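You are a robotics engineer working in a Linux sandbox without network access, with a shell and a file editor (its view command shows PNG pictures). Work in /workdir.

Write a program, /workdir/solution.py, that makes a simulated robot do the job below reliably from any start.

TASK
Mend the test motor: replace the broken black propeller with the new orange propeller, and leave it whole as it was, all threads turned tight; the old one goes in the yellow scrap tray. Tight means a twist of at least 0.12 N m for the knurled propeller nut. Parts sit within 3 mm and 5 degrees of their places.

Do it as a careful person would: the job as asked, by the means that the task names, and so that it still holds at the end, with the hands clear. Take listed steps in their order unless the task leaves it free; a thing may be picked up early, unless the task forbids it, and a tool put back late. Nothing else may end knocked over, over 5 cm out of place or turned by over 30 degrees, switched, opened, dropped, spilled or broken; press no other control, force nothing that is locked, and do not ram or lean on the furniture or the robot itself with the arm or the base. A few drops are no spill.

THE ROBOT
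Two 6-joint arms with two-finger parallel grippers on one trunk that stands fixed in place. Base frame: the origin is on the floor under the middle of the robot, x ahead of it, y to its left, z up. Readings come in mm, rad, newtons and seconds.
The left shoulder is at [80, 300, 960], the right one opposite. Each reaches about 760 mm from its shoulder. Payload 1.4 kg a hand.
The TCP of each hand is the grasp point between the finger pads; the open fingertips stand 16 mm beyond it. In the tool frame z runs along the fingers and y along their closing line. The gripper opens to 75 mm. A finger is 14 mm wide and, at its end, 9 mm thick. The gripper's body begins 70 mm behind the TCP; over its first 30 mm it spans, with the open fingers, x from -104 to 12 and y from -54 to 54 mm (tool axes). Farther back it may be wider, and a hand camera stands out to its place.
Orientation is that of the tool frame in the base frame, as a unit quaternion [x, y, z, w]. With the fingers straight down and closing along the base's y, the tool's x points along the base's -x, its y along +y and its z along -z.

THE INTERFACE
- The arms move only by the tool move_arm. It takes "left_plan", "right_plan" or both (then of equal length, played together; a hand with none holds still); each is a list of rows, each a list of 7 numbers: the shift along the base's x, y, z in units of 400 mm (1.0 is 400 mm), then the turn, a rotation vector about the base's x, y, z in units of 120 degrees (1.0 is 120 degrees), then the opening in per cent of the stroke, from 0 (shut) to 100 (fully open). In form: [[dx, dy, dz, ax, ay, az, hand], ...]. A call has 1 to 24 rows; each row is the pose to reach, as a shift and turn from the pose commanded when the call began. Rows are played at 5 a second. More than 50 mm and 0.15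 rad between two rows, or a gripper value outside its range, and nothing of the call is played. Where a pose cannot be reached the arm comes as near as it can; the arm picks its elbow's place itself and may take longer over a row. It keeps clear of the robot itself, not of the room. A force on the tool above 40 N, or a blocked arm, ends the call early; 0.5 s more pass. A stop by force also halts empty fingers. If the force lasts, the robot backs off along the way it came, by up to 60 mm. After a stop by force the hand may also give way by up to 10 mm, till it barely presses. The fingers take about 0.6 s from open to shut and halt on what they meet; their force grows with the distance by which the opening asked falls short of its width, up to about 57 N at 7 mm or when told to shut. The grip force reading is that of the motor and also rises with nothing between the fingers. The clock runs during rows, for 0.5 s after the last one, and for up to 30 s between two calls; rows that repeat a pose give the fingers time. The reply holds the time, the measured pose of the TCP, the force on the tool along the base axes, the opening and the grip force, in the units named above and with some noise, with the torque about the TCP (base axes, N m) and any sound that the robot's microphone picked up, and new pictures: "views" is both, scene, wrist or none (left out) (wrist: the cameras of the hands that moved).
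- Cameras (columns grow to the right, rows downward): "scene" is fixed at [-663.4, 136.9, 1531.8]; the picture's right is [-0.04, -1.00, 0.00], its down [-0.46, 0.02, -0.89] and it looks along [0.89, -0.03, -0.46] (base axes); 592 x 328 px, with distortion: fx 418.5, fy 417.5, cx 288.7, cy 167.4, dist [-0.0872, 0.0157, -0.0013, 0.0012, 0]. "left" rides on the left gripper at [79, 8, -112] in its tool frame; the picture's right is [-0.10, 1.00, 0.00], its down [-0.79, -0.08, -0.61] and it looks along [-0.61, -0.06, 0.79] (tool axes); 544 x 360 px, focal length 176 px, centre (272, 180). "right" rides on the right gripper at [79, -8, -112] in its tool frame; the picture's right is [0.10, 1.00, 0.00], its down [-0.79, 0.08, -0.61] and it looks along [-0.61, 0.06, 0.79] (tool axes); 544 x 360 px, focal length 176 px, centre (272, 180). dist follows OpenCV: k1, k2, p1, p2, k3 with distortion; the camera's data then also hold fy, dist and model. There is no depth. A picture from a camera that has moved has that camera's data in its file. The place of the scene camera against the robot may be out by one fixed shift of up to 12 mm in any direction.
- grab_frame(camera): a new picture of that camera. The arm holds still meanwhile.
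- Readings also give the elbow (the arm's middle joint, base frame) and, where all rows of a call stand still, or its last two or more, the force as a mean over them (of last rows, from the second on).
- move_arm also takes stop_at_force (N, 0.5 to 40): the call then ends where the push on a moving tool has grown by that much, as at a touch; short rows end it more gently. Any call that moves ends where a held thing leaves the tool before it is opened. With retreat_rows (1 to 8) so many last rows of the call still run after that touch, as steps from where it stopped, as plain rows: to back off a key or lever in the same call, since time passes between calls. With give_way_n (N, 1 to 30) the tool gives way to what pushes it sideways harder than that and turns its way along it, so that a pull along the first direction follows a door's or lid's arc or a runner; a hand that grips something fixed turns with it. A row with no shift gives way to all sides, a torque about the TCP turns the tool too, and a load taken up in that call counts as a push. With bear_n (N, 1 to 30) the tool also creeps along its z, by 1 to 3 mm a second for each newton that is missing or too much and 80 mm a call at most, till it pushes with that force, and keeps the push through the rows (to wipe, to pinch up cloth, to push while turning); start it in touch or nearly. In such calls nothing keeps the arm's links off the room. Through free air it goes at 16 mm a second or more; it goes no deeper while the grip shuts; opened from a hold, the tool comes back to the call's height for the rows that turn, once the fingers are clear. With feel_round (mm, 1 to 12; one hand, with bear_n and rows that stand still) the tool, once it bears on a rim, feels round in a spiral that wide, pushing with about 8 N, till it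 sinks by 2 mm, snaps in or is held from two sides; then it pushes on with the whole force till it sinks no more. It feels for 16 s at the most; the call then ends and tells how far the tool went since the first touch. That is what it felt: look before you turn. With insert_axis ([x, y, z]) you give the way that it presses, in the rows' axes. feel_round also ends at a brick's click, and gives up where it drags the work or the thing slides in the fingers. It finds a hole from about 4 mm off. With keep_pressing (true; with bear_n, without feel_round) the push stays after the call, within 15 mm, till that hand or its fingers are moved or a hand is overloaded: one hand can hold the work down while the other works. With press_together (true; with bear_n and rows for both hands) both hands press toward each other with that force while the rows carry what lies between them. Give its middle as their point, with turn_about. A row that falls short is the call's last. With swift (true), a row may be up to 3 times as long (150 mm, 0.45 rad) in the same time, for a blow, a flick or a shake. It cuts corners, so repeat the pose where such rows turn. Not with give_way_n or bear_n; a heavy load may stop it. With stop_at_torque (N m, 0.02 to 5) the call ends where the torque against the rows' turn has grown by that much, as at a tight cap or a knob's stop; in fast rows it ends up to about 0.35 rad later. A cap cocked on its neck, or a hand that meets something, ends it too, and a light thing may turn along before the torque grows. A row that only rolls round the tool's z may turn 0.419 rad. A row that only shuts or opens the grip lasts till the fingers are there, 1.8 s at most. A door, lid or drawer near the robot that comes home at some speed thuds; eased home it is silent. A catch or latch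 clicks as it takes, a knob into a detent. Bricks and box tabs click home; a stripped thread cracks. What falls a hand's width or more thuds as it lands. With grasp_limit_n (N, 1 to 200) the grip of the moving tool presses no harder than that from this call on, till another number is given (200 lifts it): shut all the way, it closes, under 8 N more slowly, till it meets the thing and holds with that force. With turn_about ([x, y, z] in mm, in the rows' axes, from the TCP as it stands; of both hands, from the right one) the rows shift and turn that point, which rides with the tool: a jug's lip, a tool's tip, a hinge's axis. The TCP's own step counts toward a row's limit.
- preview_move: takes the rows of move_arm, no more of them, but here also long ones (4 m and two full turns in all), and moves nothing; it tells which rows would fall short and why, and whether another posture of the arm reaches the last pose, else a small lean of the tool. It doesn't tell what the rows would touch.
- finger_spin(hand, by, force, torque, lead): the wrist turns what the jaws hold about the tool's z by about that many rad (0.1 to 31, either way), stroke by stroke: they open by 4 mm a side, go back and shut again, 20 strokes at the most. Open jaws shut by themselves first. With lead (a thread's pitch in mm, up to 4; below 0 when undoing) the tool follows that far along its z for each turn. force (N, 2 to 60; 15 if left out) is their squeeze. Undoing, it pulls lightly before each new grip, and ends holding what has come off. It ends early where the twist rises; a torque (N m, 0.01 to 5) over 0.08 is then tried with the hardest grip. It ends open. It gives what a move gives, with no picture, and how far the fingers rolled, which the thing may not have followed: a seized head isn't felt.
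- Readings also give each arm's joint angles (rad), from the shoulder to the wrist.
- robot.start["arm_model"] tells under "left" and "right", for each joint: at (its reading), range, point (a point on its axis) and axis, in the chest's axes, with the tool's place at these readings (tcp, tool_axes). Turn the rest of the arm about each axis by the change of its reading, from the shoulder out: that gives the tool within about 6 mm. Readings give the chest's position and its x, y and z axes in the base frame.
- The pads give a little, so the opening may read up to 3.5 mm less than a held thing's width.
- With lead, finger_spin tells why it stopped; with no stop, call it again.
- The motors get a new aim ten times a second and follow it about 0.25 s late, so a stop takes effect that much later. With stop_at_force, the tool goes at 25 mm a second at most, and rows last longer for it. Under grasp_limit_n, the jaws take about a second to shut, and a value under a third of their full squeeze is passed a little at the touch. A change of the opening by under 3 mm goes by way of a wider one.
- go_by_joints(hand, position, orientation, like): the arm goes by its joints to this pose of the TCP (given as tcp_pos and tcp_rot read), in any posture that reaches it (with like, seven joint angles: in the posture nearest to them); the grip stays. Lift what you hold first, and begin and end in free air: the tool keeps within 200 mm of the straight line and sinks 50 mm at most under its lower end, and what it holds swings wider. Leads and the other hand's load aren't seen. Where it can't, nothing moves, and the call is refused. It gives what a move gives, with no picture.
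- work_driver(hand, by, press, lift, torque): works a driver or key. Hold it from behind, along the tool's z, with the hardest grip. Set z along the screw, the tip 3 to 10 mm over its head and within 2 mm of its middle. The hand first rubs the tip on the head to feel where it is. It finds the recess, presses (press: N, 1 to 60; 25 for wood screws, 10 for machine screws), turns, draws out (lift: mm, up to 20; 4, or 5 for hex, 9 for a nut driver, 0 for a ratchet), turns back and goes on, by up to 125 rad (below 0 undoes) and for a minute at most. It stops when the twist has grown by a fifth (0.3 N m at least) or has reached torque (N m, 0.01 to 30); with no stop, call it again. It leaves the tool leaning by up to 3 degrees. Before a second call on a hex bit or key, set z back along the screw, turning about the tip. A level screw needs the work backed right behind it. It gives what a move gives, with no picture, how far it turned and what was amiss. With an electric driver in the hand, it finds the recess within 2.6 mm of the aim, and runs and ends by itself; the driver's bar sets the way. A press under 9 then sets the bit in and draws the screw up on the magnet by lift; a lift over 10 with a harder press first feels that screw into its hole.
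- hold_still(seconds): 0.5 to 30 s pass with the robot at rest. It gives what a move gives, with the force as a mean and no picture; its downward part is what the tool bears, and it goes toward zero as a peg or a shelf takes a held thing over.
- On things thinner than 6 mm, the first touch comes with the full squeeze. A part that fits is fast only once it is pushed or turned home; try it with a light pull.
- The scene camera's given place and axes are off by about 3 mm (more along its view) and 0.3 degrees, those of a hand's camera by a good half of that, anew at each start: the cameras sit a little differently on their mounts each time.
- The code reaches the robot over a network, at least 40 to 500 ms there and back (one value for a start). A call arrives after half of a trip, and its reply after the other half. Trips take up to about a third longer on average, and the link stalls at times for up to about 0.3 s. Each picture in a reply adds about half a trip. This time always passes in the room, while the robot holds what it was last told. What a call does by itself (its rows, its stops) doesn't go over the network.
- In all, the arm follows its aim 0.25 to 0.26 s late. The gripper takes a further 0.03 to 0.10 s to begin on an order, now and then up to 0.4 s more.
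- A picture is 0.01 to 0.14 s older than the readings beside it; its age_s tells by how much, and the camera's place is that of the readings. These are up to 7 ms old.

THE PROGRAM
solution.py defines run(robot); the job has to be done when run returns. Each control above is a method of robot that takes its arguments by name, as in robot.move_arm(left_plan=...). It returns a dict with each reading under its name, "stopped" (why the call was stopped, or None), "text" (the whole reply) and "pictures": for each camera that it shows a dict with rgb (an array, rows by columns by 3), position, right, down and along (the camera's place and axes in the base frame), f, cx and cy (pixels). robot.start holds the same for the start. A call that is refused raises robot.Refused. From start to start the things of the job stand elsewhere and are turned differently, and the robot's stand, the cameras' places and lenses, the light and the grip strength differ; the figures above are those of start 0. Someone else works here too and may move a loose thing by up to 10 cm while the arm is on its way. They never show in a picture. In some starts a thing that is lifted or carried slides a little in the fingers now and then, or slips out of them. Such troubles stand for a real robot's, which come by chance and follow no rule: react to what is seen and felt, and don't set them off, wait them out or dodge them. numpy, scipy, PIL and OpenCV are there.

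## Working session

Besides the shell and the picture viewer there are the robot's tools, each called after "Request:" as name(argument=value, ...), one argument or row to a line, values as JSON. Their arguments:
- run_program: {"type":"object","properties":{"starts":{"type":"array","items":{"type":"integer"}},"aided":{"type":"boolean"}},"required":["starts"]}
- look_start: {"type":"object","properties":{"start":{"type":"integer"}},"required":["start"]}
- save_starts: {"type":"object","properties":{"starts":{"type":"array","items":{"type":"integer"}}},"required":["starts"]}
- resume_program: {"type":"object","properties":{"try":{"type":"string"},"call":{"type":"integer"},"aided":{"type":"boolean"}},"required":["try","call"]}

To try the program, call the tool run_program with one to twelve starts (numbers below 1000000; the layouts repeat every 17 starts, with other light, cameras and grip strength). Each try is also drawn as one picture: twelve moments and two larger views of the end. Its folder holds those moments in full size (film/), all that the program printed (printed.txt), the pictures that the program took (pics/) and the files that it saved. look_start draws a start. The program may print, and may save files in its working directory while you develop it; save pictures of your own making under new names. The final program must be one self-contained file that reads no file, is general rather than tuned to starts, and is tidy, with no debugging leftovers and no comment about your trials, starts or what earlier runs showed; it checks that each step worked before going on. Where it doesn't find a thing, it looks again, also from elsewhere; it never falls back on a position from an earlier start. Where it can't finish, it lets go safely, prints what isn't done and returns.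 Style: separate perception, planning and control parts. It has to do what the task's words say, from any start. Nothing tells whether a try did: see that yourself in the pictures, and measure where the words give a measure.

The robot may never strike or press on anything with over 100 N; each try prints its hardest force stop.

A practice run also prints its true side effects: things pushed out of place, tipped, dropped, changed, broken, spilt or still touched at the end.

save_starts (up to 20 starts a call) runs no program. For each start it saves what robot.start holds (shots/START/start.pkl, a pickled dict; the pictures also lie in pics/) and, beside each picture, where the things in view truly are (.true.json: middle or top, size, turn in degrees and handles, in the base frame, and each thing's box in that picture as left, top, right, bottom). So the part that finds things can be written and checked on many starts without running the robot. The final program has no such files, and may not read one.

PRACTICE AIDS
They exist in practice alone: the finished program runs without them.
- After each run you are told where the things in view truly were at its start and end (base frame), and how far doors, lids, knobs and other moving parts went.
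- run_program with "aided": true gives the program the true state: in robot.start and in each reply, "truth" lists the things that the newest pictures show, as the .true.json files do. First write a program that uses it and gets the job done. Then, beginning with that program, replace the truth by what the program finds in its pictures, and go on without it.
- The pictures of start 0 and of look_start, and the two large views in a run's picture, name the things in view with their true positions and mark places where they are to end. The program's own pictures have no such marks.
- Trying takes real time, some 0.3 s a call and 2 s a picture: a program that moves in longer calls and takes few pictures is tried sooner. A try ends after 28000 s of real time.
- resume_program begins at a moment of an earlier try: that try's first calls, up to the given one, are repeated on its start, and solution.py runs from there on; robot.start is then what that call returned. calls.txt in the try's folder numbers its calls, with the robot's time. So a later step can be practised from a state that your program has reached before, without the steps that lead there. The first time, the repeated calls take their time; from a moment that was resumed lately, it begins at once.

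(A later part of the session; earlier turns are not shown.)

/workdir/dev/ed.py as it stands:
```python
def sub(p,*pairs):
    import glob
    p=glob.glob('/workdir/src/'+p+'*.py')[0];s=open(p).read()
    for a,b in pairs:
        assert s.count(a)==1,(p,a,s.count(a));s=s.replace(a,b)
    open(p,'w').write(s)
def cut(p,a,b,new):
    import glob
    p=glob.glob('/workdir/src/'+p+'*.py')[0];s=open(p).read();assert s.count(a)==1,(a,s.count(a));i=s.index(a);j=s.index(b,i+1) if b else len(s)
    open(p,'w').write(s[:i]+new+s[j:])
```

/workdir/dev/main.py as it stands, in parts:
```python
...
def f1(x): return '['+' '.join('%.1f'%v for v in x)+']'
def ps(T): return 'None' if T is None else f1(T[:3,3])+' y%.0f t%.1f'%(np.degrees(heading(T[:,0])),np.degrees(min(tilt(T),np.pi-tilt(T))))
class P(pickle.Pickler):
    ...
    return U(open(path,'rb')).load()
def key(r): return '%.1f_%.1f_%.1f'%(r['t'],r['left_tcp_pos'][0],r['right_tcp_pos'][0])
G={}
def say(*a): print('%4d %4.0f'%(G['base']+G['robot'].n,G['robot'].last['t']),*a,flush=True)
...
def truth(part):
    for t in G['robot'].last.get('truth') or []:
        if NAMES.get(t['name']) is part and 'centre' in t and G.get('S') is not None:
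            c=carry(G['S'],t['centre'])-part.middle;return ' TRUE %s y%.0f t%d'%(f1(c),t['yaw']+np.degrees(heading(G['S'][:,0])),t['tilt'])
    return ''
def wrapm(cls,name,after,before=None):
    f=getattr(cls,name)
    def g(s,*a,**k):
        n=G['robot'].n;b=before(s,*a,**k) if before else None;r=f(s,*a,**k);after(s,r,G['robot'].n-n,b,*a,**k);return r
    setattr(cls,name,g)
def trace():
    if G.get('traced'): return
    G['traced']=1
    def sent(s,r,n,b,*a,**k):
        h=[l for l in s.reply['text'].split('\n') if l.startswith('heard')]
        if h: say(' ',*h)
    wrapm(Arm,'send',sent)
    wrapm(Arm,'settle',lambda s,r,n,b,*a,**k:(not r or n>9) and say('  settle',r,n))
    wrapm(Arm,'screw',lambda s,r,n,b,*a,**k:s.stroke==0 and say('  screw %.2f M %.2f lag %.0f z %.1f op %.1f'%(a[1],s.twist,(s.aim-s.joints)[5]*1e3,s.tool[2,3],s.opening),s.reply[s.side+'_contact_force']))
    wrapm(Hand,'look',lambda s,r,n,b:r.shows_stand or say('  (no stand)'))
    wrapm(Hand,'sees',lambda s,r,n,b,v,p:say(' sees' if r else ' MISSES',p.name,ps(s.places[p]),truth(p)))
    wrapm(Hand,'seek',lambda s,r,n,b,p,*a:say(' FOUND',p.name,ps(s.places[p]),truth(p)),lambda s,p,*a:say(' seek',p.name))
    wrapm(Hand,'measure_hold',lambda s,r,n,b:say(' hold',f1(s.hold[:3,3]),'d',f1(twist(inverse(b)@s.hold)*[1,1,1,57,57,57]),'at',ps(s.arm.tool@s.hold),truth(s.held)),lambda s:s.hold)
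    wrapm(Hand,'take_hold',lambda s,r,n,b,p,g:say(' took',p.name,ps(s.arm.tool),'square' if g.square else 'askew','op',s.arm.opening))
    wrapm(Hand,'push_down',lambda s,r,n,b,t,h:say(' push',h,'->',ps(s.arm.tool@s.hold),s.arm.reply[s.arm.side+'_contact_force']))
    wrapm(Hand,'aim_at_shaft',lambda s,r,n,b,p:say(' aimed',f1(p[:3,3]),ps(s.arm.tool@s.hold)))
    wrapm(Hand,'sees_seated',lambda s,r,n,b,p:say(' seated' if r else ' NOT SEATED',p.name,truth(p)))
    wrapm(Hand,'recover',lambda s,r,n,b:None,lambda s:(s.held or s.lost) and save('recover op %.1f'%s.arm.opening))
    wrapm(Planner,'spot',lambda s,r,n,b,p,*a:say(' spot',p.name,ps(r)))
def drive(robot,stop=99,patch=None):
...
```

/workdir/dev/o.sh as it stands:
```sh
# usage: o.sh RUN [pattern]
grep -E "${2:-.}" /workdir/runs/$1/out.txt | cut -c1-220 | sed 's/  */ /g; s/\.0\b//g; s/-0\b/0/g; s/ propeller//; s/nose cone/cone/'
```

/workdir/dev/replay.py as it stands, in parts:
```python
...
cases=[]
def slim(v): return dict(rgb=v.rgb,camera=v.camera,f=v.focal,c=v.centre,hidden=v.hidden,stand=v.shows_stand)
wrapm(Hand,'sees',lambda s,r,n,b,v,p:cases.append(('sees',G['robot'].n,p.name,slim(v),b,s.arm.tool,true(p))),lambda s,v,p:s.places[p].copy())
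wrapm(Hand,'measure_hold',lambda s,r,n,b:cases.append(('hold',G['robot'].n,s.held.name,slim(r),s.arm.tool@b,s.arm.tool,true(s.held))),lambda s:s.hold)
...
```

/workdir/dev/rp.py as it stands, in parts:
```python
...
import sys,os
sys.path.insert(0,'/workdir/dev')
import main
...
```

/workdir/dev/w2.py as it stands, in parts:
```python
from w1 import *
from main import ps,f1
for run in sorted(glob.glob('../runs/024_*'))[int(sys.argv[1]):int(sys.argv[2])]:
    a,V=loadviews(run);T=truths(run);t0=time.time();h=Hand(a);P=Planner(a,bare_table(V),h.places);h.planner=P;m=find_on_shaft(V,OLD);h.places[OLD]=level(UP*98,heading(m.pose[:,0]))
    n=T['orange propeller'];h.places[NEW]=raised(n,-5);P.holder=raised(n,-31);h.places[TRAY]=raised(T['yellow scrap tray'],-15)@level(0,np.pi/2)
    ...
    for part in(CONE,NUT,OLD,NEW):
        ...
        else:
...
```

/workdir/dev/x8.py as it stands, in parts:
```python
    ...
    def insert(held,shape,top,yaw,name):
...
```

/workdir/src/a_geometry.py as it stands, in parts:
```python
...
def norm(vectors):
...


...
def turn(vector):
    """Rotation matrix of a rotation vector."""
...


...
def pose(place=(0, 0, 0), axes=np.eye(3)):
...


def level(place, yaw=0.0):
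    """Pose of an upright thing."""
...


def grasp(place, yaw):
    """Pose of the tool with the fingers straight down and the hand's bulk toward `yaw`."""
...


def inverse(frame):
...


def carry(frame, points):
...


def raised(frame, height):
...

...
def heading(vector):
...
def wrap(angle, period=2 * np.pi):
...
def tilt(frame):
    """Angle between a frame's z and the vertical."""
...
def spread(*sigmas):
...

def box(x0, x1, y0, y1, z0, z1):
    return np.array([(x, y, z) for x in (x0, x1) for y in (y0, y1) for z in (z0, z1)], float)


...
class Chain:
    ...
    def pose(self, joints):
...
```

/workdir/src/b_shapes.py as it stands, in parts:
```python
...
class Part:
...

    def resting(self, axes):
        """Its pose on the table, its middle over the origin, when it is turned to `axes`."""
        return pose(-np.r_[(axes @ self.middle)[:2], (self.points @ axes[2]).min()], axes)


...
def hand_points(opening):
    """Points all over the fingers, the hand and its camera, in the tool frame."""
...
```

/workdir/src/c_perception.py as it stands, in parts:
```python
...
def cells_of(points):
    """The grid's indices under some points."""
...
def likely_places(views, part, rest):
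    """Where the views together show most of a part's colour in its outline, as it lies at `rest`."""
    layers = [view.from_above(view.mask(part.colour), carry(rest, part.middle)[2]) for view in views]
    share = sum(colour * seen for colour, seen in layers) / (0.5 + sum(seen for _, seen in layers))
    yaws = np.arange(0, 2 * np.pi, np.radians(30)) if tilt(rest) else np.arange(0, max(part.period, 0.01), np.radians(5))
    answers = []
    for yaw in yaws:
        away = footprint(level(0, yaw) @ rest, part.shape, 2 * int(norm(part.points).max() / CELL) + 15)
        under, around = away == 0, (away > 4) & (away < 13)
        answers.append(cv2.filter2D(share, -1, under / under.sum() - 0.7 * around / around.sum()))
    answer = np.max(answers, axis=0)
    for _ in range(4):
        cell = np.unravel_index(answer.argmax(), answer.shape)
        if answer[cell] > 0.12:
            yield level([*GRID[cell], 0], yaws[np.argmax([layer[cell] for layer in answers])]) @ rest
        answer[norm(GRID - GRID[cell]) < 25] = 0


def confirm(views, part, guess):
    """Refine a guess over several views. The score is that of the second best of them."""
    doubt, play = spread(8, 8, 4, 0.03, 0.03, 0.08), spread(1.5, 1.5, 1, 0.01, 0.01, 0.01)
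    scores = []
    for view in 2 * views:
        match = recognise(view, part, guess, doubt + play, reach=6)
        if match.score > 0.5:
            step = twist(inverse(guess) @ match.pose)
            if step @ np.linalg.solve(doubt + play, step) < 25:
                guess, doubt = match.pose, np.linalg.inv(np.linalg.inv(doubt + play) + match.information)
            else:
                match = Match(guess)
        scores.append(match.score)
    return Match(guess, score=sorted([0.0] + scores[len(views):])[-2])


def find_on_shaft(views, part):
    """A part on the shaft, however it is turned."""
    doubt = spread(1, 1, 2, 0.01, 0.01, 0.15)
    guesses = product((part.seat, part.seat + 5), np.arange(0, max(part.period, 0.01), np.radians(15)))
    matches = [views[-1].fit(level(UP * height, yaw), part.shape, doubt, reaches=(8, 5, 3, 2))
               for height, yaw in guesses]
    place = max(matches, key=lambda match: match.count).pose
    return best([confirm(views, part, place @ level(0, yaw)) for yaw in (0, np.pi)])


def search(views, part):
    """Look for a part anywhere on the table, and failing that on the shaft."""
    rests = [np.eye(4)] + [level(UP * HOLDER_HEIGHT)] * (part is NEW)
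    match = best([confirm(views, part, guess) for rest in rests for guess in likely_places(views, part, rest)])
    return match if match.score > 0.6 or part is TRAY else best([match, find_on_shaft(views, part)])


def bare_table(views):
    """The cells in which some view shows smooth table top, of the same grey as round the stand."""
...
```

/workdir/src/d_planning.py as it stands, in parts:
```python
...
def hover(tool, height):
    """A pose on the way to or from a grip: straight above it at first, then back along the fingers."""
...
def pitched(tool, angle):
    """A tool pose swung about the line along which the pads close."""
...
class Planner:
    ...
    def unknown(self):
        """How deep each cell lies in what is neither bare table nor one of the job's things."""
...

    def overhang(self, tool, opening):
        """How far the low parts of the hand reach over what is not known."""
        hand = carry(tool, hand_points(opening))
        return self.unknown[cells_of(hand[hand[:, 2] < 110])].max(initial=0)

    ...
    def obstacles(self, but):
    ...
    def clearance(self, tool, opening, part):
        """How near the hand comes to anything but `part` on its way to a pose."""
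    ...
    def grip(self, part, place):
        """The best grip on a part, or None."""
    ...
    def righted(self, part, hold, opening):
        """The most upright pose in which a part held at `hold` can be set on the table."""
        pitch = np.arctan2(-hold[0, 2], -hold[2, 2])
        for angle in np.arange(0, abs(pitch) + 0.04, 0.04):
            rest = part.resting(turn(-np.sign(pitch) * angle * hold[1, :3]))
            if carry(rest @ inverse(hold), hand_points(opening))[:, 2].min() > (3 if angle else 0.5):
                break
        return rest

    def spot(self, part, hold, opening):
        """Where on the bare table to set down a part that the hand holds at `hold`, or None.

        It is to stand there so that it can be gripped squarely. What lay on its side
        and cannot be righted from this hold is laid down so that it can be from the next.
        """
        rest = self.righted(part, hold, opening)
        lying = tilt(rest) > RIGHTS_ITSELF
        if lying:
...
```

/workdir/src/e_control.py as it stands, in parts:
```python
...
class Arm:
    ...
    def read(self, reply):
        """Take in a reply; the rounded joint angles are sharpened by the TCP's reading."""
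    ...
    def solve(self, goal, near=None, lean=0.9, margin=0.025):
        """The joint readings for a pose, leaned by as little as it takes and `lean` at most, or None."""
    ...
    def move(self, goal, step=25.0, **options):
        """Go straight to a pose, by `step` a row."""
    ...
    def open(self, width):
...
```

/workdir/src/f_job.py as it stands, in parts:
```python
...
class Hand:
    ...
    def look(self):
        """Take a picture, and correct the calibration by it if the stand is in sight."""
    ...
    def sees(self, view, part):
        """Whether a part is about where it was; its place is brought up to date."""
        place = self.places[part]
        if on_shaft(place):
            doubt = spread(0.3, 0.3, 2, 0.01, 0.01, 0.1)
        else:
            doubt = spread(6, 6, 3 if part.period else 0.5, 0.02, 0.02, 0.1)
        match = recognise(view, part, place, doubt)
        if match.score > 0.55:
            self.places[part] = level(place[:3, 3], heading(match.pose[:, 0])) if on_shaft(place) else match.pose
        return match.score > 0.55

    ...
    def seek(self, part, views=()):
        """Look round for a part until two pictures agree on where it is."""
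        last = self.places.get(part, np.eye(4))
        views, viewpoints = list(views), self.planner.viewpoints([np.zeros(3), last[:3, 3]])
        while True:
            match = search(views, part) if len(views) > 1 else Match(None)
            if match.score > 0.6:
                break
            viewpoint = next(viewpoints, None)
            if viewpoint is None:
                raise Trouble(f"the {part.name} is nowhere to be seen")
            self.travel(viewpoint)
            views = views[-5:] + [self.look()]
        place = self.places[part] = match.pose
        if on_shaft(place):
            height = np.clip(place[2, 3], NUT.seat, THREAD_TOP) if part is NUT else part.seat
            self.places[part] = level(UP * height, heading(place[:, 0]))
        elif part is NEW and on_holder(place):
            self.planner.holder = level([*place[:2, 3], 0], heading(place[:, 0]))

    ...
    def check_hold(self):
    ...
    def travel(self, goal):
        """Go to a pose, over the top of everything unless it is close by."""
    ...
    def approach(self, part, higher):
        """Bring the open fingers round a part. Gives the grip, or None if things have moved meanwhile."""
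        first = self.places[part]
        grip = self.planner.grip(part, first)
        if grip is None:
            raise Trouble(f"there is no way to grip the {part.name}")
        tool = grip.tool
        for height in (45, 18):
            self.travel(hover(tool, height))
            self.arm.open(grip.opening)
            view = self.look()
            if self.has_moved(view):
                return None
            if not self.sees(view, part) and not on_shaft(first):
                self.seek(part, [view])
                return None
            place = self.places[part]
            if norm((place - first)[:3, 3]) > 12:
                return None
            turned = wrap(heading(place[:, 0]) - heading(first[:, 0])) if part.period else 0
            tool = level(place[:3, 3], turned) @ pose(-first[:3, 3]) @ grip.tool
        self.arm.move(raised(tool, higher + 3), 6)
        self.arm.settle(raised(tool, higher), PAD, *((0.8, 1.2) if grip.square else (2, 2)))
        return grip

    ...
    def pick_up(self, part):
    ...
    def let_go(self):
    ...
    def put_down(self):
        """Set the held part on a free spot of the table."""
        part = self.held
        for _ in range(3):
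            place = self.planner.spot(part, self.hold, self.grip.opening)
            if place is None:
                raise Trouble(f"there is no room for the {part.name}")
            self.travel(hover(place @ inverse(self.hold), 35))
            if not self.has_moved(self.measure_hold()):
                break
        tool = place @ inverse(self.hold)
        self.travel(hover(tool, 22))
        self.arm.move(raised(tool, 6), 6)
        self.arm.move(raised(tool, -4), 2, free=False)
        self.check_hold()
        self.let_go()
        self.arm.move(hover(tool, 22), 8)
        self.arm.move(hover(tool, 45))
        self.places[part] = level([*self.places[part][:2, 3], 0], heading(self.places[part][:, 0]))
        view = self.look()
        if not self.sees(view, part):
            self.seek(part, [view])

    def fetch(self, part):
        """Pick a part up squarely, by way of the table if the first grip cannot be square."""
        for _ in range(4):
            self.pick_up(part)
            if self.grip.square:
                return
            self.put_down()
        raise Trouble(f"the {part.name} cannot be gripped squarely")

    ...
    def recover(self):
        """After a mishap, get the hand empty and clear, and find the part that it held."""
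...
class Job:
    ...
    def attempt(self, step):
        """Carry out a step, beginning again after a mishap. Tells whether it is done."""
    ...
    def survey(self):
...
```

```bash
cd /workdir && cat > /tmp/e.py <<'EOF'
import sys; sys.path.insert(0,'/workdir/dev')
from ed import *
cut('d','        pitch = np.arctan2(-hold','    def spot','''        pitch, hand = np.arctan2(hold[0, 2], -hold[2, 2]), hand_points(opening)
        for angle in np.arange(0, abs(pitch) + 0.04, 0.04):
            rest = part.resting(turn(-np.sign(pitch) * angle * hold[1, :3]))
            if carry(rest @ inverse(hold), hand[hand[:, 2] < -10])[:, 2].min() > 3:
                break
        return rest

''')
sub('c',('''    yaws = np.arange(0, 2 * np.pi, np.radians(30)) if tilt(rest) else np.arange(0, max(part.period, 0.01), np.radians(5))
''','''    yaws = np.arange(0, 2 * np.pi, np.radians(20)) if tilt(rest) else part.yaws(np.radians(5))
'''),
('np.arange(0, max(part.period, 0.01), np.radians(15)))','part.yaws(np.radians(15)))'),
('''    rests = [np.eye(4)] + [level(UP * HOLDER_HEIGHT)] * (part is NEW)
''','''    rests = [np.eye(4)]
    if part is NEW:
        rests.append(level(UP * HOLDER_HEIGHT))
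    if part.topple:
        rests.append(part.resting(turn([0, part.topple, 0])))
'''))
sub('b',('''    def resting(self''','''    def yaws(self, step):
        """The yaws at which it looks different when upright."""
        return np.arange(0, max(self.period, step / 2), step)

    def resting(self'''))
cut('f','        tool = place @ inverse(self.hold)\n        self.travel(hover(tool, 22))','    def fetch','''        tool = place @ inverse(self.hold)
        tool = raised(tool, max(0, -carry(tool, hand_points(self.grip.width))[:, 2].min()))
        self.travel(hover(tool, 22))
        self.arm.move(raised(tool, 6), 6)
        self.arm.move(raised(tool, -4), 2, free=False)
        self.check_hold()
        self.let_go()
        self.arm.move(hover(tool, 22), 8)
        self.arm.move(hover(tool, 45))
        self.places[part] = level([*self.places[part][:2, 3], 0], heading(self.places[part][:, 0]))
        view = self.look()
        if tilt(place) > 0.3 or not self.sees(view, part):
            self.seek(part, [view])

''')
sub('f',('''        place = self.places[part]
        yaw = heading(-self.arm.tool[:, 0]) if part is NUT else heading(place[:, 0])
        self.held, self.grip = part, grip
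        self.hold = inverse(self.arm.tool) @ level(place[:3, 3], yaw)
        self.hold[1, 3] *= not grip.square
''','''        place = self.places[part]
        if grip.square:
            place = level(place[:3, 3], heading(-self.arm.tool[:, 0] if part is NUT else place[:, 0]))
        self.held, self.grip, self.hold = part, grip, inverse(self.arm.tool) @ place
        self.hold[1, 3] *= not grip.square
'''),
('''            turned = wrap(heading(place[:, 0]) - heading(first[:, 0])) if part.period else 0
            tool = level(place[:3, 3], turned) @ pose(-first[:3, 3]) @ grip.tool
''','''            axis = 2 if part.topple else 0
            turned = wrap(heading(place[:, axis]) - heading(first[:, axis])) if abs(first[2, axis]) < 0.7 else 0
            tool = level(carry(place, part.middle), turned) @ pose(-carry(first, part.middle)) @ grip.tool
'''),
('''            doubt = spread(6, 6, 3 if part.period else 0.5, 0.02, 0.02, 0.1)
''','''            axes = block_diag(place[:3, :3], place[:3, :3])
            doubt = axes.T @ spread(6, 6, 3 if part.period else 0.5, 0.02, 0.02, 0.1) @ axes
'''))
sub('c',('''    doubt, play = spread(8, 8, 4, 0.03, 0.03, 0.08), spread(1.5, 1.5, 1, 0.01, 0.01, 0.01)
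''','''    doubt = in_own_axes(guess, spread(8, 8, 4, 0.03, 0.03, 0.25 if part.topple else 0.08))
    play = spread(1.5, 1.5, 1, 0.01, 0.01, 0.01)
'''))
sub('f',('''            axes = block_diag(place[:3, :3], place[:3, :3])
            doubt = axes.T @ spread(6, 6, 3 if part.period else 0.5, 0.02, 0.02, 0.1) @ axes
''','''            doubt = in_own_axes(place, spread(6, 6, 3 if part.period else 0.5, 0.02, 0.02, 0.1))
'''))
sub('a',('''def box(''','''def in_own_axes(frame, covariance):
    """The covariance of a pose, turned from the room's axes to its own."""
    axes = block_diag(frame[:3, :3], frame[:3, :3])
    return axes.T @ covariance @ axes


def box('''))
EOF
python3 /tmp/e.py; python3 - <<'EOF'
p='/workdir/dev/main.py';s=open(p).read()
s=s.replace("def ps(T): return 'None' if T is None else f1(T[:3,3])+' y%.0f t%.1f'%(np.degrees(heading(T[:,0])),np.degrees(min(tilt(T),np.pi-tilt(T))))",
"def ps(T): return 'None' if T is None else f1(T[:3,3])+' y%.0f t%.1f'%(np.degrees(heading(T[:,0])),np.degrees(tilt(T) if tilt(T)<2.2 else np.pi-tilt(T)))")
s=s.replace("    wrapm(Planner,'spot'","""    S=core.search
    def search(views,part):
        m=S(views,part)
        if G['step'] or G.get('dump'):
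            with open('search_%d.pkl'%(G['base']+G['robot'].n),'wb') as f: pickle.dump((part.name,[slim(v) for v in views],truth(part),G['job'].hand.places.get(part)),f)
        say('  search',len(views),'%.2f'%m.score,ps(m.pose));return m
    core.search=search
    wrapm(Planner,'spot'""")
s=s.replace("def wrapm(","def slim(v): return dict(rgb=v.rgb,camera=v.camera,f=v.focal,c=v.centre,hidden=v.hidden,stand=v.shows_stand)\ndef wrapm(")
open(p,'w').write(s)
EOF
cat > solution.py <<'EOF'
import sys; sys.path.insert(0,'/workdir/dev')
from main import *
def patch(job):
    job.survey();hand=job.hand;arm=hand.arm;G['dump']=1;rng=np.random.default_rng(int(G['robot'].start['left_tcp_pos'][0]*10))
    for cycle in range(4):
        if not job.attempt(lambda:hand.fetch(CONE)): return True
        place=hand.planner.spot(CONE,hand.hold,hand.grip.opening);hand.travel(raised(place,60)@inverse(hand.hold))
        for _ in range(200):
            yaw=rng.uniform(-3,3);t=pitched(grasp(place[:3,3]+UP*95,hand.planner.yaw()+yaw*.7),rng.choice([-1,1])*1.0)
            if arm.solve(t,lean=0) is not None and hand.planner.clearance(t,50,CONE)>10 and carry(t,hand_points(50))[:,2].min()>5: break
        hand.travel(t);arm.open(45);say('DROP',cycle);hand.lost.add(CONE);hand.held=None
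        try: hand.recover()
        except Trouble as e: say(e);return True
    job.attempt(lambda:hand.fetch(CONE))
    return True
def run(robot): drive(robot,patch=patch)
EOF
cd dev; python3 w2.py 6 8 | cut -c1-100 | tr -d '\n' | sed 's/start/\n/g; s/   / |/g; s/\.[0-9]//g'
```

```text
01 [0 0 98] y90 t1
26 left y0 -39 |nose [-0 0 130] y-97 l0 spot [44 104 19] y-0 l0 |nut [-0 0 128] y-97 l0 spot [-100 -4 19] y-75 l0 |blac [-0 0 117] y-90 l0 tray [61 210 25] y-0 l0 |oran [133 -170 40] y63 l23 spot [-94 -77 14] y-50 l23 30s07 [0 -0 98] y90 t2
28 right y0 32 |nose [-0 -0 130] y-68 l0 spot [-4 -148 19] y15 l0 |nut [-0 -0 128] y89 l0 spot [-76 -112 19] y-30 l0 |blac [-0 -0 117] y90 l0 tray [16 200 35] y-1 l29 |oran [141 -43 40] y78 l23 spot [-65 -230 14] y20 l23 25s
```

Request:
run_program(
  starts=[51,53],
  aided=true,
)

```text
start 51: the program ran to its end; ended at 790 s after 341 calls; force stops 0; side effects: prop cone is still touched; picture: runs/030_start51/film.png
truly, at the start (base frame, mm): orange propeller middle [584.0, 179.0, 771.0], turned -38.0 degrees; red nose cone middle [396.0, 170.0, 871.0], turned -45.0 degrees; broken black propeller middle [389.0, 176.0, 843.0], turned -45.0 degrees; yellow scrap tray middle [283.0, 354.0, 755.0], turned -45.0 degrees; propeller leaflet middle [584.0, 440.0, 873.0], turned -48.0 degrees; propeller holder middle [584.0, 179.0, 759.0], turned -38.0 degrees; plywood deck middle [668.0, -138.0, 781.0], turned -45.0 degrees; blue radio battery middle [767.0, -286.0, 752.0], turned -40.0 degrees; yellow servo middle [668.0, 46.0, 763.0], turned -48.0 degrees; white servo horn middle [732.0, 103.0, 757.0], turned -45.0 degrees; grey receiver middle [817.0, -237.0, 752.0], turned -49.0 degrees
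truly, at the end (base frame, mm): orange propeller middle [584.0, 179.0, 771.0], turned -38.0 degrees; knurled propeller nut middle [396.0, 170.0, 855.0], turned -45.0 degrees; red nose cone middle [420.0, 301.0, 802.0], turned 137.0 degrees; broken black propeller middle [389.0, 176.0, 843.0], turned -45.0 degrees; yellow scrap tray middle [283.0, 354.0, 755.0], turned -45.0 degrees; propeller leaflet middle [584.0, 440.0, 873.0], turned -48.0 degrees; propeller holder middle [584.0, 179.0, 759.0], turned -38.0 degrees; yellow servo middle [668.0, 46.0, 763.0], turned -48.0 degrees; plywood deck middle [668.0, -138.0, 781.0], turned -45.0 degrees; white servo horn middle [732.0, 103.0, 757.0], turned -45.0 degrees; green servo middle [711.0, 4.0, 763.0], turned -43.0 degrees; blue radio battery middle [767.0, -286.0, 752.0], turned -40.0 degrees; horn holder middle [771.0, 64.0, 748.0], turned -45.0 degrees

start 53: the program ran to its end; ended at 479 s after 186 calls; force stops 0; side effects: prop cone on the floor; picture: runs/030_start53/film.png
truly, at the start (base frame, mm): orange propeller middle [563.0, -184.0, 771.0], turned -86.0 degrees; red nose cone middle [450.0, -160.0, 871.0], turned -90.0 degrees; broken black propeller middle [450.0, -150.0, 843.0], turned -90.0 degrees; scrap tray top [500.0, 50.0, 744.0], turned -90.0 degrees; yellow servo middle [555.0, -440.0, 763.0], turned -93.0 degrees; propeller holder middle [563.0, -184.0, 759.0], turned -86.0 degrees; green servo middle [555.0, -500.0, 763.0], turned -88.0 degrees; plywood deck middle [425.0, -570.0, 781.0], turned -90.0 degrees; yellow scrap tray middle [500.0, 50.0, 755.0], turned -90.0 degrees; red servo middle [555.0, -560.0, 763.0], turned -86.0 degrees; horn holder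 middle [640.0, -500.0, 748.0], turned -90.0 degrees; white servo horn middle [640.0, -555.0, 757.0], turned -90.0 degrees; propeller leaflet middle [760.0, -86.0, 873.0], turned -89.0 degrees; black clamp strap middle [595.0, -660.0, 747.0], turned -87.0 degrees
truly, at the end (base frame, mm): orange propeller middle [563.0, -184.0, 771.0], turned -86.0 degrees; knurled propeller nut middle [450.0, -160.0, 855.0], turned -90.0 degrees; red nose cone middle [452.0, -328.0, 15.0], turned 29.0 degrees; broken black propeller middle [450.0, -150.0, 843.0], turned -90.0 degrees; scrap tray top [500.0, 50.0, 744.0], turned -90.0 degrees; yellow servo middle [555.0, -440.0, 763.0], turned -93.0 degrees; propeller holder middle [563.0, -184.0, 759.0], turned -86.0 degrees; yellow scrap tray middle [500.0, 50.0, 755.0], turned -90.0 degrees; green servo middle [555.0, -500.0, 763.0], turned -88.0 degrees; plywood deck middle [425.0, -570.0, 781.0], turned -90.0 degrees; white servo horn middle [640.0, -445.0, 757.0], turned -90.0 degrees; red servo middle [555.0, -560.0, 763.0], turned -86.0 degrees; white servo horn middle [640.0, -500.0, 757.0], turned -90.0 degrees; horn holder middle [640.0, -500.0, 748.0], turned -90.0 degrees
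```

```bash
cd /workdir && for s in 51 53; do echo == $s; sh dev/o.sh 030_start$s | grep -A200 'DROP 0' | grep -v ' hold ' | cut -c1-110 | head -60; done
```

```text
== 51
 33 81 DROP 0
 33 81 SAVED recover op 45.3
 34 84 seek cone
 37 90 (no stand)
 40 98 search 2 1.00 [74.9 82.7 20.2] y-140 t107.8
 40 98 FOUND cone [74.9 82.7 20.2] y-140 t107.8 TRUE [89.8 95.5 -6] y-5 t109
 44 108 sees cone [74.1 82.7 20.2] y-141 t107.9 TRUE [89.8 95.5 -6] y-5 t109
 47 111 sees cone [74.2 82.8 20.2] y-141 t107.8 TRUE [89.8 95.5 -6] y-5 t109
 50 116 took cone [84.2 90.8 28.5] y-141 t16.8 askew op 33.6
 53 121 spot cone [112.8 68.1 10] y-75 t36.7
 66 144 seek cone
 69 152 search 2 0.00 [104 -400 0] y0 t0
 72 162 search 3 0.40 [88.9 -401.6 25.4] y175 t108.2
 74 170 search 4 1.00 [108.9 78.6 0.1] y-7 t0.7
 74 170 FOUND cone [108.9 78.6 0.1] y-7 t0.7 TRUE [108.2 78.5 0] y119 t0
 78 179 sees cone [108.4 78.3 0.1] y-7 t0.7 TRUE [108.2 78.5 0] y119 t0
 81 182 sees cone [108.3 78.1 0.2] y-6 t0.8 TRUE [108.2 78.5 0] y119 t0
 84 187 took cone [108.3 77.5 19.3] y120 t0.7 square op 32.5
 87 192 spot cone [116 68 0.4] y-15 t0
 92 203 DROP 1
 92 203 SAVED recover op 45.4
 93 206 seek cone
 99 222 search 2 0.97 [70.2 69.5 21.9] y-88 t109.3
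 99 222 FOUND cone [70.2 69.5 21.9] y-88 t109.3 TRUE [68.6 89.8 -6] y7 t109
 103 232 sees cone [69.7 68.6 21.7] y-88 t109.4 TRUE [68.6 89.8 -6] y7 t109
 106 236 sees cone [69.8 68.7 21.4] y-88 t109.5 TRUE [68.6 89.8 -6] y7 t109
 109 240 took cone [69.3 82.3 27.9] y93 t26 askew op 33
 112 246 spot cone [110.5 60.9 22.2] y-108 t108.9
 124 294 seek cone
 127 300 search 2 0.00 [104 -400 0] y0 t0
 130 311 search 3 0.38 [104 -400 0] y0 t0
 132 319 search 4 1.00 [109.9 63.6 21.9] y-105 t107.8
 132 319 FOUND cone [109.9 63.6 21.9] y-105 t107.8 TRUE [114.6 83.4 -6] y-11 t109
 137 333 sees cone [109.1 63.5 21.9] y-105 t108 TRUE [114.6 83.4 -6] y-11 t109
 140 337 sees cone [109 63.7 21.8] y-104 t108.1 TRUE [114.6 83.4 -6] y-11 t109
 143 342 took cone [111.5 75.8 29.5] y-105 t17.2 askew op 32.9
 146 347 spot cone [112.9 68.1 10] y-75 t36.7
 159 373 seek cone
 162 380 search 2 0.00 [102 -400 0] y0 t0
 165 391 search 3 0.37 [89 -402.7 24.8] y177 t108.6
 167 398 search 4 1.00 [111.9 75.6 0.1] y1 t1.1
 167 398 FOUND cone [111.9 75.6 0.1] y1 t1.1 TRUE [111 75.7 0] y-189 t0
 171 406 sees cone [111.6 75.3 0] y0 t0.8 TRUE [111 75.7 0] y-189 t0
 174 410 sees cone [111.6 75 0.1] y-1 t0.8 TRUE [111 75.7 0] y-189 t0
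 178 415 took cone [111.9 74.4 19.8] y106 t0.7 square op 32.8
 181 420 spot cone [116 68 0.4] y30 t0
 188 436 DROP 2
 188 436 SAVED recover op 44.8
 189 439 seek cone
 196 457 search 2 1.00 [80 65.6 21.9] y-77 t109
 196 457 FOUND cone [80 65.6 21.9] y-77 t109 TRUE [74.2 85.6 -6] y-148 t109
 200 467 sees cone [79.4 65.4 21.7] y-77 t109.1 TRUE [74.2 85.6 -6] y-148 t109
 203 470 sees cone [79.5 65.3 21.4] y-76 t109.2 TRUE [74.2 85.6 -6] y-148 t109
 207 476 took cone [77.2 78.6 27.4] y103 t25.9 askew op 33.1
 210 481 spot cone [110.6 60.9 22.2] y-103 t108.9
 222 530 seek cone
 225 535 search 2 0.00 [102 -400 0] y0 t0
 228 546 search 3 0.38 [104 -400 0] y0 t0
 230 554 search 4 1.00 [111.8 61.1 22.1] y-105 t107.9
 230 554 FOUND cone [111.8 61.1 22.1] y-105 t107.9 TRUE [116.7 81.3 -6] y-176 t109
== 53
 33 88 DROP 0
 33 88 SAVED recover op 44.5
 34 91 seek cone
 40 107 search 2 1.00 [-64.2 -76.4 19.7] y101 t109.1
 40 107 FOUND cone [-64.2 -76.4 19.7] y101 t109.1 TRUE [-60 -96 -6] y-8 t109
 45 122 sees cone [-63.9 -76.3 19.6] y101 t109.2 TRUE [-60 -96 -6] y-8 t109
 48 126 sees cone [-64.2 -76.4 19.6] y101 t109.2 TRUE [-60 -96 -6] y-8 t109
 52 132 took cone [-61 -90.8 23.9] y100 t34 askew op 32.9
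 55 138 spot cone [1.6 -139.8 5.7] y30 t20.6
 68 163 seek cone
 71 172 search 2 0.94 [8.6 -139.7 0.8] y1 t2.4
 71 172 FOUND cone [8.6 -139.7 0.8] y1 t2.4 TRUE [8 -138 0] y-178 t0
 75 181 sees cone [8 -139.2 0.9] y1 t1.6 TRUE [8 -138 0] y-178 t0
 78 184 sees cone [8 -139.3 -1] y1 t0.9 TRUE [8 -138 0] y-178 t0
 81 189 took cone [5.8 -139.6 17.3] y151 t0.3 square op 32.6
 84 195 spot cone [8 -136 0.4] y0 t0
 89 207 DROP 1
 89 207 SAVED recover op 44.6
 90 210 seek cone
 96 226 search 2 0.26 [280 234 0] y0 t0
 98 233 search 3 0.26 [280 234 0] y0 t0
 100 238 search 4 1.00 [62.9 -161.8 17.2] y53 t107.9
 100 238 FOUND cone [62.9 -161.8 17.2] y53 t107.9 TRUE [48 -176 -6] y-83 t109
 105 251 sees cone [60.9 -158.3 17.3] y53 t108 TRUE [48 -176 -6] y-83 t109
 108 255 sees cone [60.3 -158.4 17.4] y54 t108.1 TRUE [48 -176 -6] y-83 t109
 111 260 took cone [51.3 -170.7 23.4] y54 t34 askew op 33.8
 114 266 spot cone [12.9 -138 5.7] y15 t20.6
 127 293 seek cone
 130 300 search 2 0.00 [13.5 -142.9 -2.1] y3 t0.9
 133 312 search 3 0.00 [13.5 -142.9 -2.1] y3 t0.9
 135 320 search 4 0.89 [10.3 -144.6 -1.4] y-8 t1.2
 135 320 FOUND cone [10.3 -144.6 -1.4] y-8 t1.2 TRUE [10 -143 0] y-164 t0
 139 330 sees cone [10.7 -143.2 -1.5] y-8 t0.7 TRUE [10 -143 0] y-164 t0
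 142 334 sees cone [10.7 -143.4 -1.6] y-9 t0.4 TRUE [10 -143 0] y-164 t0
 146 340 took cone [9.4 -144.1 17.1] y179 t0.6 square op 33.9
 149 346 spot cone [-28 -136 0.4] y-30 t0
 156 363 DROP 2
 156 363 SAVED recover op 45.7
 157 366 heard: thud
 157 366 seek cone
 163 383 search 2 0.38 [280 234 0] y0 t0
 165 391 search 3 0.38 [280 234 0] y0 t0
 167 397 search 4 0.38 [280 234 0] y0 t0
 169 406 search 5 0.38 [284.1 236.8 22.2] y-120 t108.9
 172 419 search 6 0.38 [284.1 236.8 22.2] y-120 t108.9
 174 427 search 6 0.44 [89.1 -401.2 24.4] y-179 t108.1
 177 440 search 6 0.44 [89.1 -401.2 24.4] y-179 t108.1
 179 449 search 6 0.58 [88.7 -401.7 24.8] y-179 t107.5
 181 457 search 6 0.57 [87.7 -397.8 29.1] y-179 t107.9
 183 466 search 6 0.57 [87.7 -397.8 29.1] y-179 t107.9
 186 479 search 6 0.57 [87.7 -397.8 29.1] y-179 t107.9
 186 479 the cone is nowhere to be seen
```

```bash
cd /workdir && cat > /tmp/e.py <<'EOF'
import sys; sys.path.insert(0,'/workdir/dev')
from ed import *
sub('f',('''            if match.score > 0.6:
                break
            viewpoint''','''            if match.score > 0.8 or match.score > 0.6 and (part not in self.places or self.planner.known(match.pose)):
                break
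            viewpoint'''))
sub('d',('''    def overhang(self''','''    def known(self, place):
        return self.unknown[cells_of(place[:3, 3])] < 10

    def overhang(self'''))
EOF
python3 /tmp/e.py; cat > solution.py <<'EOF'
import sys; sys.path.insert(0,'/workdir/dev')
from main import *
def patch(job):
    job.survey();hand=job.hand;arm=hand.arm;G['dump']=1;rng=np.random.default_rng(int(G['robot'].start['left_tcp_pos'][0]*10))
    for cycle in range(4):
        if not job.attempt(lambda:hand.pick_up(NEW)): return True
        for _ in range(300):
            if cycle==0: t=pose(rng.normal(size=3)*[8,8,0])@raised(arm.tool,rng.uniform(0,40));break
            c=[hand.planner.holder[:3,3],np.zeros(3),hand.places[TRAY][:3,3]][cycle-1]*[1,1,0]
            p=level(c+rng.normal(size=3)*[60,60,0]+UP*rng.uniform(45,75),rng.uniform(-3,3));t=p@inverse(hand.hold)
            if norm(p[:2,3])<180 and p[0,3]>-70 and arm.solve(hover(t,40),lean=0) is not None and hand.planner.clearance(t,50,NEW)>10 and gap(carry(p,NEW.points),np.eye(4),STAND)>8 and hand.planner.overhang(t,40)<10 and gap(carry(p,NEW.points)*[1,1,0]+UP*103,hand.places[OLD],OLD.shape)>10 and min(gap(carry(p,NEW.points)*[1,1,0]+UP*5,*o) for o in hand.planner.obstacles(NEW))<1: break
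        hand.travel(t);arm.open(hand.grip.width+8);say('DROP',cycle,ps(arm.tool@hand.hold));hand.lost.add(NEW);hand.held=None
        try: hand.recover()
        except Trouble as e: say(e);return True
    job.attempt(lambda:hand.fetch(NEW))
    return True
def run(robot): drive(robot,patch=patch)
EOF
cat > dev/q.py <<'EOF'
EOF
```

```text
(no output)
```

Request:
run_program(
  starts=[54,58,59,61],
  aided=true,
)

```text
start 54: the program ran to its end; ended at 193 s after 53 calls; force stops 0; side effects: none; picture: runs/031_start54/film.png
truly, at the start (base frame, mm): orange propeller middle [584.0, -156.0, 771.0], turned -68.0 degrees; red nose cone middle [450.0, -160.0, 871.0], turned -90.0 degrees; broken black propeller middle [450.0, -150.0, 843.0], turned -90.0 degrees; scrap tray top [500.0, 50.0, 744.0], turned -90.0 degrees; propeller holder middle [584.0, -156.0, 759.0], turned -68.0 degrees; green servo middle [555.0, -500.0, 763.0], turned -88.0 degrees; plywood deck middle [425.0, -570.0, 781.0], turned -90.0 degrees; yellow scrap tray middle [500.0, 50.0, 755.0], turned -90.0 degrees; white servo horn middle [640.0, -445.0, 757.0], turned -90.0 degrees; red servo middle [555.0, -560.0, 763.0], turned -86.0 degrees; white servo horn middle [640.0, -500.0, 757.0], turned -90.0 degrees; horn holder middle [640.0, -500.0, 748.0], turned -90.0 degrees; white servo horn middle [640.0, -555.0, 757.0], turned -90.0 degrees; propeller leaflet middle [777.0, -97.0, 873.0], turned -88.0 degrees; black clamp strap middle [595.0, -660.0, 747.0], turned -87.0 degrees
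truly, at the end (base frame, mm): orange propeller middle [519.0, -193.0, 750.0], turned -104.0 degrees; red nose cone middle [450.0, -160.0, 871.0], turned -90.0 degrees; broken black propeller middle [450.0, -150.0, 843.0], turned -90.0 degrees; scrap tray top [500.0, 50.0, 744.0], turned -90.0 degrees; propeller holder middle [583.0, -156.0, 759.0], turned -68.0 degrees; yellow scrap tray middle [500.0, 50.0, 755.0], turned -90.0 degrees; yellow servo middle [555.0, -440.0, 763.0], turned -93.0 degrees; propeller leaflet middle [777.0, -97.0, 873.0], turned -88.0 degrees; white servo horn middle [640.0, -445.0, 757.0], turned -90.0 degrees; green servo middle [555.0, -500.0, 763.0], turned -88.0 degrees; white servo horn middle [640.0, -500.0, 757.0], turned -90.0 degrees; horn holder middle [640.0, -500.0, 748.0], turned -90.0 degrees; red servo middle [555.0, -560.0, 763.0], turned -86.0 degrees; plywood deck middle [425.0, -570.0, 781.0], turned -90.0 degrees

start 58: the program ran to its end; ended at 318 s after 139 calls; force stops 0; side effects: prop holder is still touched; picture: runs/031_start58/film.png
truly, at the start (base frame, mm): orange propeller middle [483.0, -231.0, 771.0], turned -99.0 degrees; red nose cone middle [400.0, -110.0, 871.0], turned -90.0 degrees; broken black propeller middle [400.0, -100.0, 843.0], turned -90.0 degrees; scrap tray top [450.0, 100.0, 744.0], turned -90.0 degrees; propeller holder middle [483.0, -231.0, 759.0], turned -99.0 degrees; yellow servo middle [505.0, -390.0, 763.0], turned -93.0 degrees; green servo middle [505.0, -450.0, 763.0], turned -88.0 degrees; white servo horn middle [590.0, -395.0, 757.0], turned -90.0 degrees; yellow scrap tray middle [450.0, 100.0, 755.0], turned -90.0 degrees; plywood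 deck middle [375.0, -520.0, 781.0], turned -90.0 degrees; red servo middle [505.0, -510.0, 763.0], turned -86.0 degrees; horn holder middle [590.0, -450.0, 748.0], turned -90.0 degrees; white servo horn middle [590.0, -505.0, 757.0], turned -90.0 degrees; black clamp strap middle [545.0, -610.0, 747.0], turned -87.0 degrees; propeller leaflet middle [709.0, -52.0, 873.0], turned -88.0 degrees; radio deck leaflet middle [734.0, -520.0, 873.0], turned -90.0 degrees
truly, at the end (base frame, mm): orange propeller middle [469.0, -287.0, 745.0], turned -26.0 degrees; red nose cone middle [400.0, -110.0, 871.0], turned -90.0 degrees; broken black propeller middle [398.0, -100.0, 843.0], turned -77.0 degrees; scrap tray top [450.0, 100.0, 744.0], turned -90.0 degrees; propeller holder middle [485.0, -232.0, 759.0], turned -100.0 degrees; yellow servo middle [505.0, -390.0, 763.0], turned -93.0 degrees; green servo middle [505.0, -450.0, 763.0], turned -88.0 degrees; white servo horn middle [590.0, -450.0, 757.0], turned -90.0 degrees; horn holder middle [590.0, -450.0, 748.0], turned -90.0 degrees; red servo middle [505.0, -510.0, 763.0], turned -86.0 degrees; white servo horn middle [590.0, -505.0, 757.0], turned -90.0 degrees; plywood deck middle [375.0, -520.0, 781.0], turned -90.0 degrees; yellow scrap tray middle [450.0, 100.0, 755.0], turned -90.0 degrees; propeller leaflet middle [709.0, -52.0, 873.0], turned -88.0 degrees; black clamp strap middle [545.0, -610.0, 747.0], turned -87.0 degrees; radio deck leaflet middle [734.0, -520.0, 873.0], turned -90.0 degrees

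start 59: the program ran to its end; ended at 886 s after 212 calls; force stops 0; side effects: prop holder tipped; picture: runs/031_start59/film.png
truly, at the start (base frame, mm): orange propeller middle [501.0, -16.0, 771.0], turned -102.0 degrees; red nose cone middle [400.0, -60.0, 871.0], turned -90.0 degrees; broken black propeller middle [400.0, -50.0, 843.0], turned -90.0 degrees; scrap tray top [450.0, 150.0, 744.0], turned -90.0 degrees; yellow servo middle [505.0, -340.0, 763.0], turned -93.0 degrees; green servo middle [505.0, -400.0, 763.0], turned -88.0 degrees; yellow scrap tray middle [450.0, 150.0, 755.0], turned -90.0 degrees; plywood deck middle [375.0, -470.0, 781.0], turned -90.0 degrees; red servo middle [505.0, -460.0, 763.0], turned -86.0 degrees; white servo horn middle [590.0, -345.0, 757.0], turned -90.0 degrees; white servo horn middle [590.0, -400.0, 757.0], turned -90.0 degrees; horn holder middle [590.0, -400.0, 748.0], turned -90.0 degrees; propeller holder middle [501.0, -16.0, 759.0], turned -102.0 degrees; black clamp strap middle [545.0, -560.0, 747.0], turned -87.0 degrees; grey receiver middle [410.0, -645.0, 752.0], turned -94.0 degrees; blue radio battery middle [340.0, -645.0, 752.0], turned -85.0 degrees
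truly, at the end (base frame, mm): orange propeller middle [474.0, -24.0, 778.0], turned -91.0 degrees; red nose cone middle [400.0, -60.0, 871.0], turned -90.0 degrees; broken black propeller middle [400.0, -50.0, 843.0], turned -90.0 degrees; scrap tray top [450.0, 150.0, 744.0], turned -90.0 degrees; propeller holder middle [464.0, -26.0, 772.0], turned -76.0 degrees; yellow scrap tray middle [450.0, 150.0, 755.0], turned -90.0 degrees; propeller leaflet middle [706.0, -18.0, 873.0], turned -90.0 degrees; yellow servo middle [505.0, -340.0, 763.0], turned -93.0 degrees; white servo horn middle [590.0, -345.0, 757.0], turned -90.0 degrees; green servo middle [505.0, -400.0, 763.0], turned -88.0 degrees; horn holder middle [590.0, -400.0, 748.0], turned -90.0 degrees; plywood deck middle [375.0, -470.0, 781.0], turned -90.0 degrees; red servo middle [505.0, -460.0, 763.0], turned -86.0 degrees

start 61: the program ran to its end; ended at 101 s after 37 calls; force stops 0; side effects: none; picture: runs/031_start61/film.png
truly, at the start (base frame, mm): orange propeller middle [479.0, -93.0, 771.0], turned -95.0 degrees; red nose cone middle [400.0, -60.0, 871.0], turned -90.0 degrees; broken black propeller middle [400.0, -50.0, 843.0], turned -90.0 degrees; scrap tray top [450.0, 150.0, 744.0], turned -90.0 degrees; yellow servo middle [505.0, -340.0, 763.0], turned -93.0 degrees; green servo middle [505.0, -400.0, 763.0], turned -88.0 degrees; yellow scrap tray middle [450.0, 150.0, 755.0], turned -90.0 degrees; plywood deck middle [375.0, -470.0, 781.0], turned -90.0 degrees; red servo middle [505.0, -460.0, 763.0], turned -86.0 degrees; white servo horn middle [590.0, -345.0, 757.0], turned -90.0 degrees; white servo horn middle [590.0, -400.0, 757.0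], turned -90.0 degrees; horn holder middle [590.0, -400.0, 748.0], turned -90.0 degrees; propeller holder middle [479.0, -93.0, 759.0], turned -95.0 degrees; black clamp strap middle [545.0, -560.0, 747.0], turned -87.0 degrees; grey receiver middle [410.0, -645.0, 752.0], turned -94.0 degrees; radio deck leaflet middle [734.0, -470.0, 873.0], turned -90.0 degrees
truly, at the end (base frame, mm): orange propeller middle [438.0, -112.0, 755.0], turned -117.0 degrees; red nose cone middle [400.0, -60.0, 871.0], turned -90.0 degrees; broken black propeller middle [400.0, -50.0, 843.0], turned -90.0 degrees; scrap tray top [450.0, 150.0, 744.0], turned -90.0 degrees; propeller holder middle [479.0, -93.0, 759.0], turned -95.0 degrees; yellow scrap tray middle [450.0, 150.0, 755.0], turned -90.0 degrees; propeller leaflet middle [713.0, 20.0, 873.0], turned -91.0 degrees; yellow servo middle [505.0, -340.0, 763.0], turned -93.0 degrees; white servo horn middle [590.0, -345.0, 757.0], turned -90.0 degrees; green servo middle [505.0, -400.0, 763.0], turned -88.0 degrees; white servo horn middle [590.0, -400.0, 757.0], turned -90.0 degrees; horn holder middle [590.0, -400.0, 748.0], turned -90.0 degrees; red servo middle [505.0, -460.0, 763.0], turned -86.0 degrees; plywood deck middle [375.0, -470.0, 781.0], turned -90.0 degrees
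```

```bash
cd /workdir && for s in 54 58 59 61; do echo == $s; sh dev/o.sh 031_start$s 'DROP|FOUND or|took|Mishap|nowhere|MISS|Err|heard' | sed 's/\.[0-9]//g; s/orange //' | cut -d' ' -f2,4- | cut -c1-90 | head -32; done
```

```text
== 54
14 FOUND [136 4 23] y112 t2 TRUE [134 4 25] y-68 t0
24 took [155 -57 40] y112 t18 askew op 17
29 DROP 0 [129 -3 85] y111 t1
53 the is nowhere to be seen
== 58
14 FOUND [83 -120 26] y80 t1 TRUE [83 -121 25] y-99 t0
27 took [92 -74 42] y80 t18 askew op 18
32 DROP 0 [70 -135 77] y81 t2
39 FOUND [23 -147 -2] y101 t0 TRUE [24 -145 0] y-78 t177
50 took [23 -145 19] y102 t0 square op 17
57 DROP 1 [75 -161 63] y107 t0
67 FOUND [67 -175 4] y154 t1 TRUE [69 -177 0] y-26 t180
101 took [75 -165 25] y154 t2 square op 0
135 took [75 -165 21] y154 t2 square op 0
there no way to grip the orange.
there no way to grip the orange.
there no way to grip the orange.
there no way to grip the orange.
== 59
14 FOUND [101 43 26] y77 t1 TRUE [101 44 25] y-102 t0
25 took [117 84 46] y-101 t31 askew op 2
36 FOUND [76 41 30] y57 t11 TRUE [77 41 30] y-123 t13
46 took [103 73 43] y-126 t32 askew op 0
52 MISSES [76 39 33] y57 t11 TRUE [80 38 29] y-96 t10
55 FOUND [79 38 29] y84 t5 TRUE [80 38 29] y-96 t10
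67 took [84 64 43] y-97 t26 askew op 2
71 MISSES [80 35 32] y83 t7 TRUE [74 36 32] y-91 t54
the nowhere to be seen.
108 MISSES [80 35 32] y83 t7 TRUE [74 36 32] y-91 t54
the nowhere to be seen.
145 MISSES [80 35 32] y83 t7 TRUE [74 36 32] y-91 t54
the nowhere to be seen.
181 MISSES [80 35 32] y83 t7 TRUE [74 36 32] y-91 t54
the nowhere to be seen.
== 61
14 FOUND [79 -33 25] y85 t0 TRUE [79 -33 25] y-95 t0
25 took [72 -85 40] y95 t33 askew op 18
30 DROP 0 [70 -50 84] y85 t1
37 FOUND [39 -51 11] y63 t7 TRUE [38 -52 9] y-117 t8
there no way to grip the orange.
there no way to grip the orange.
there no way to grip the orange.
there no way to grip the orange.
```

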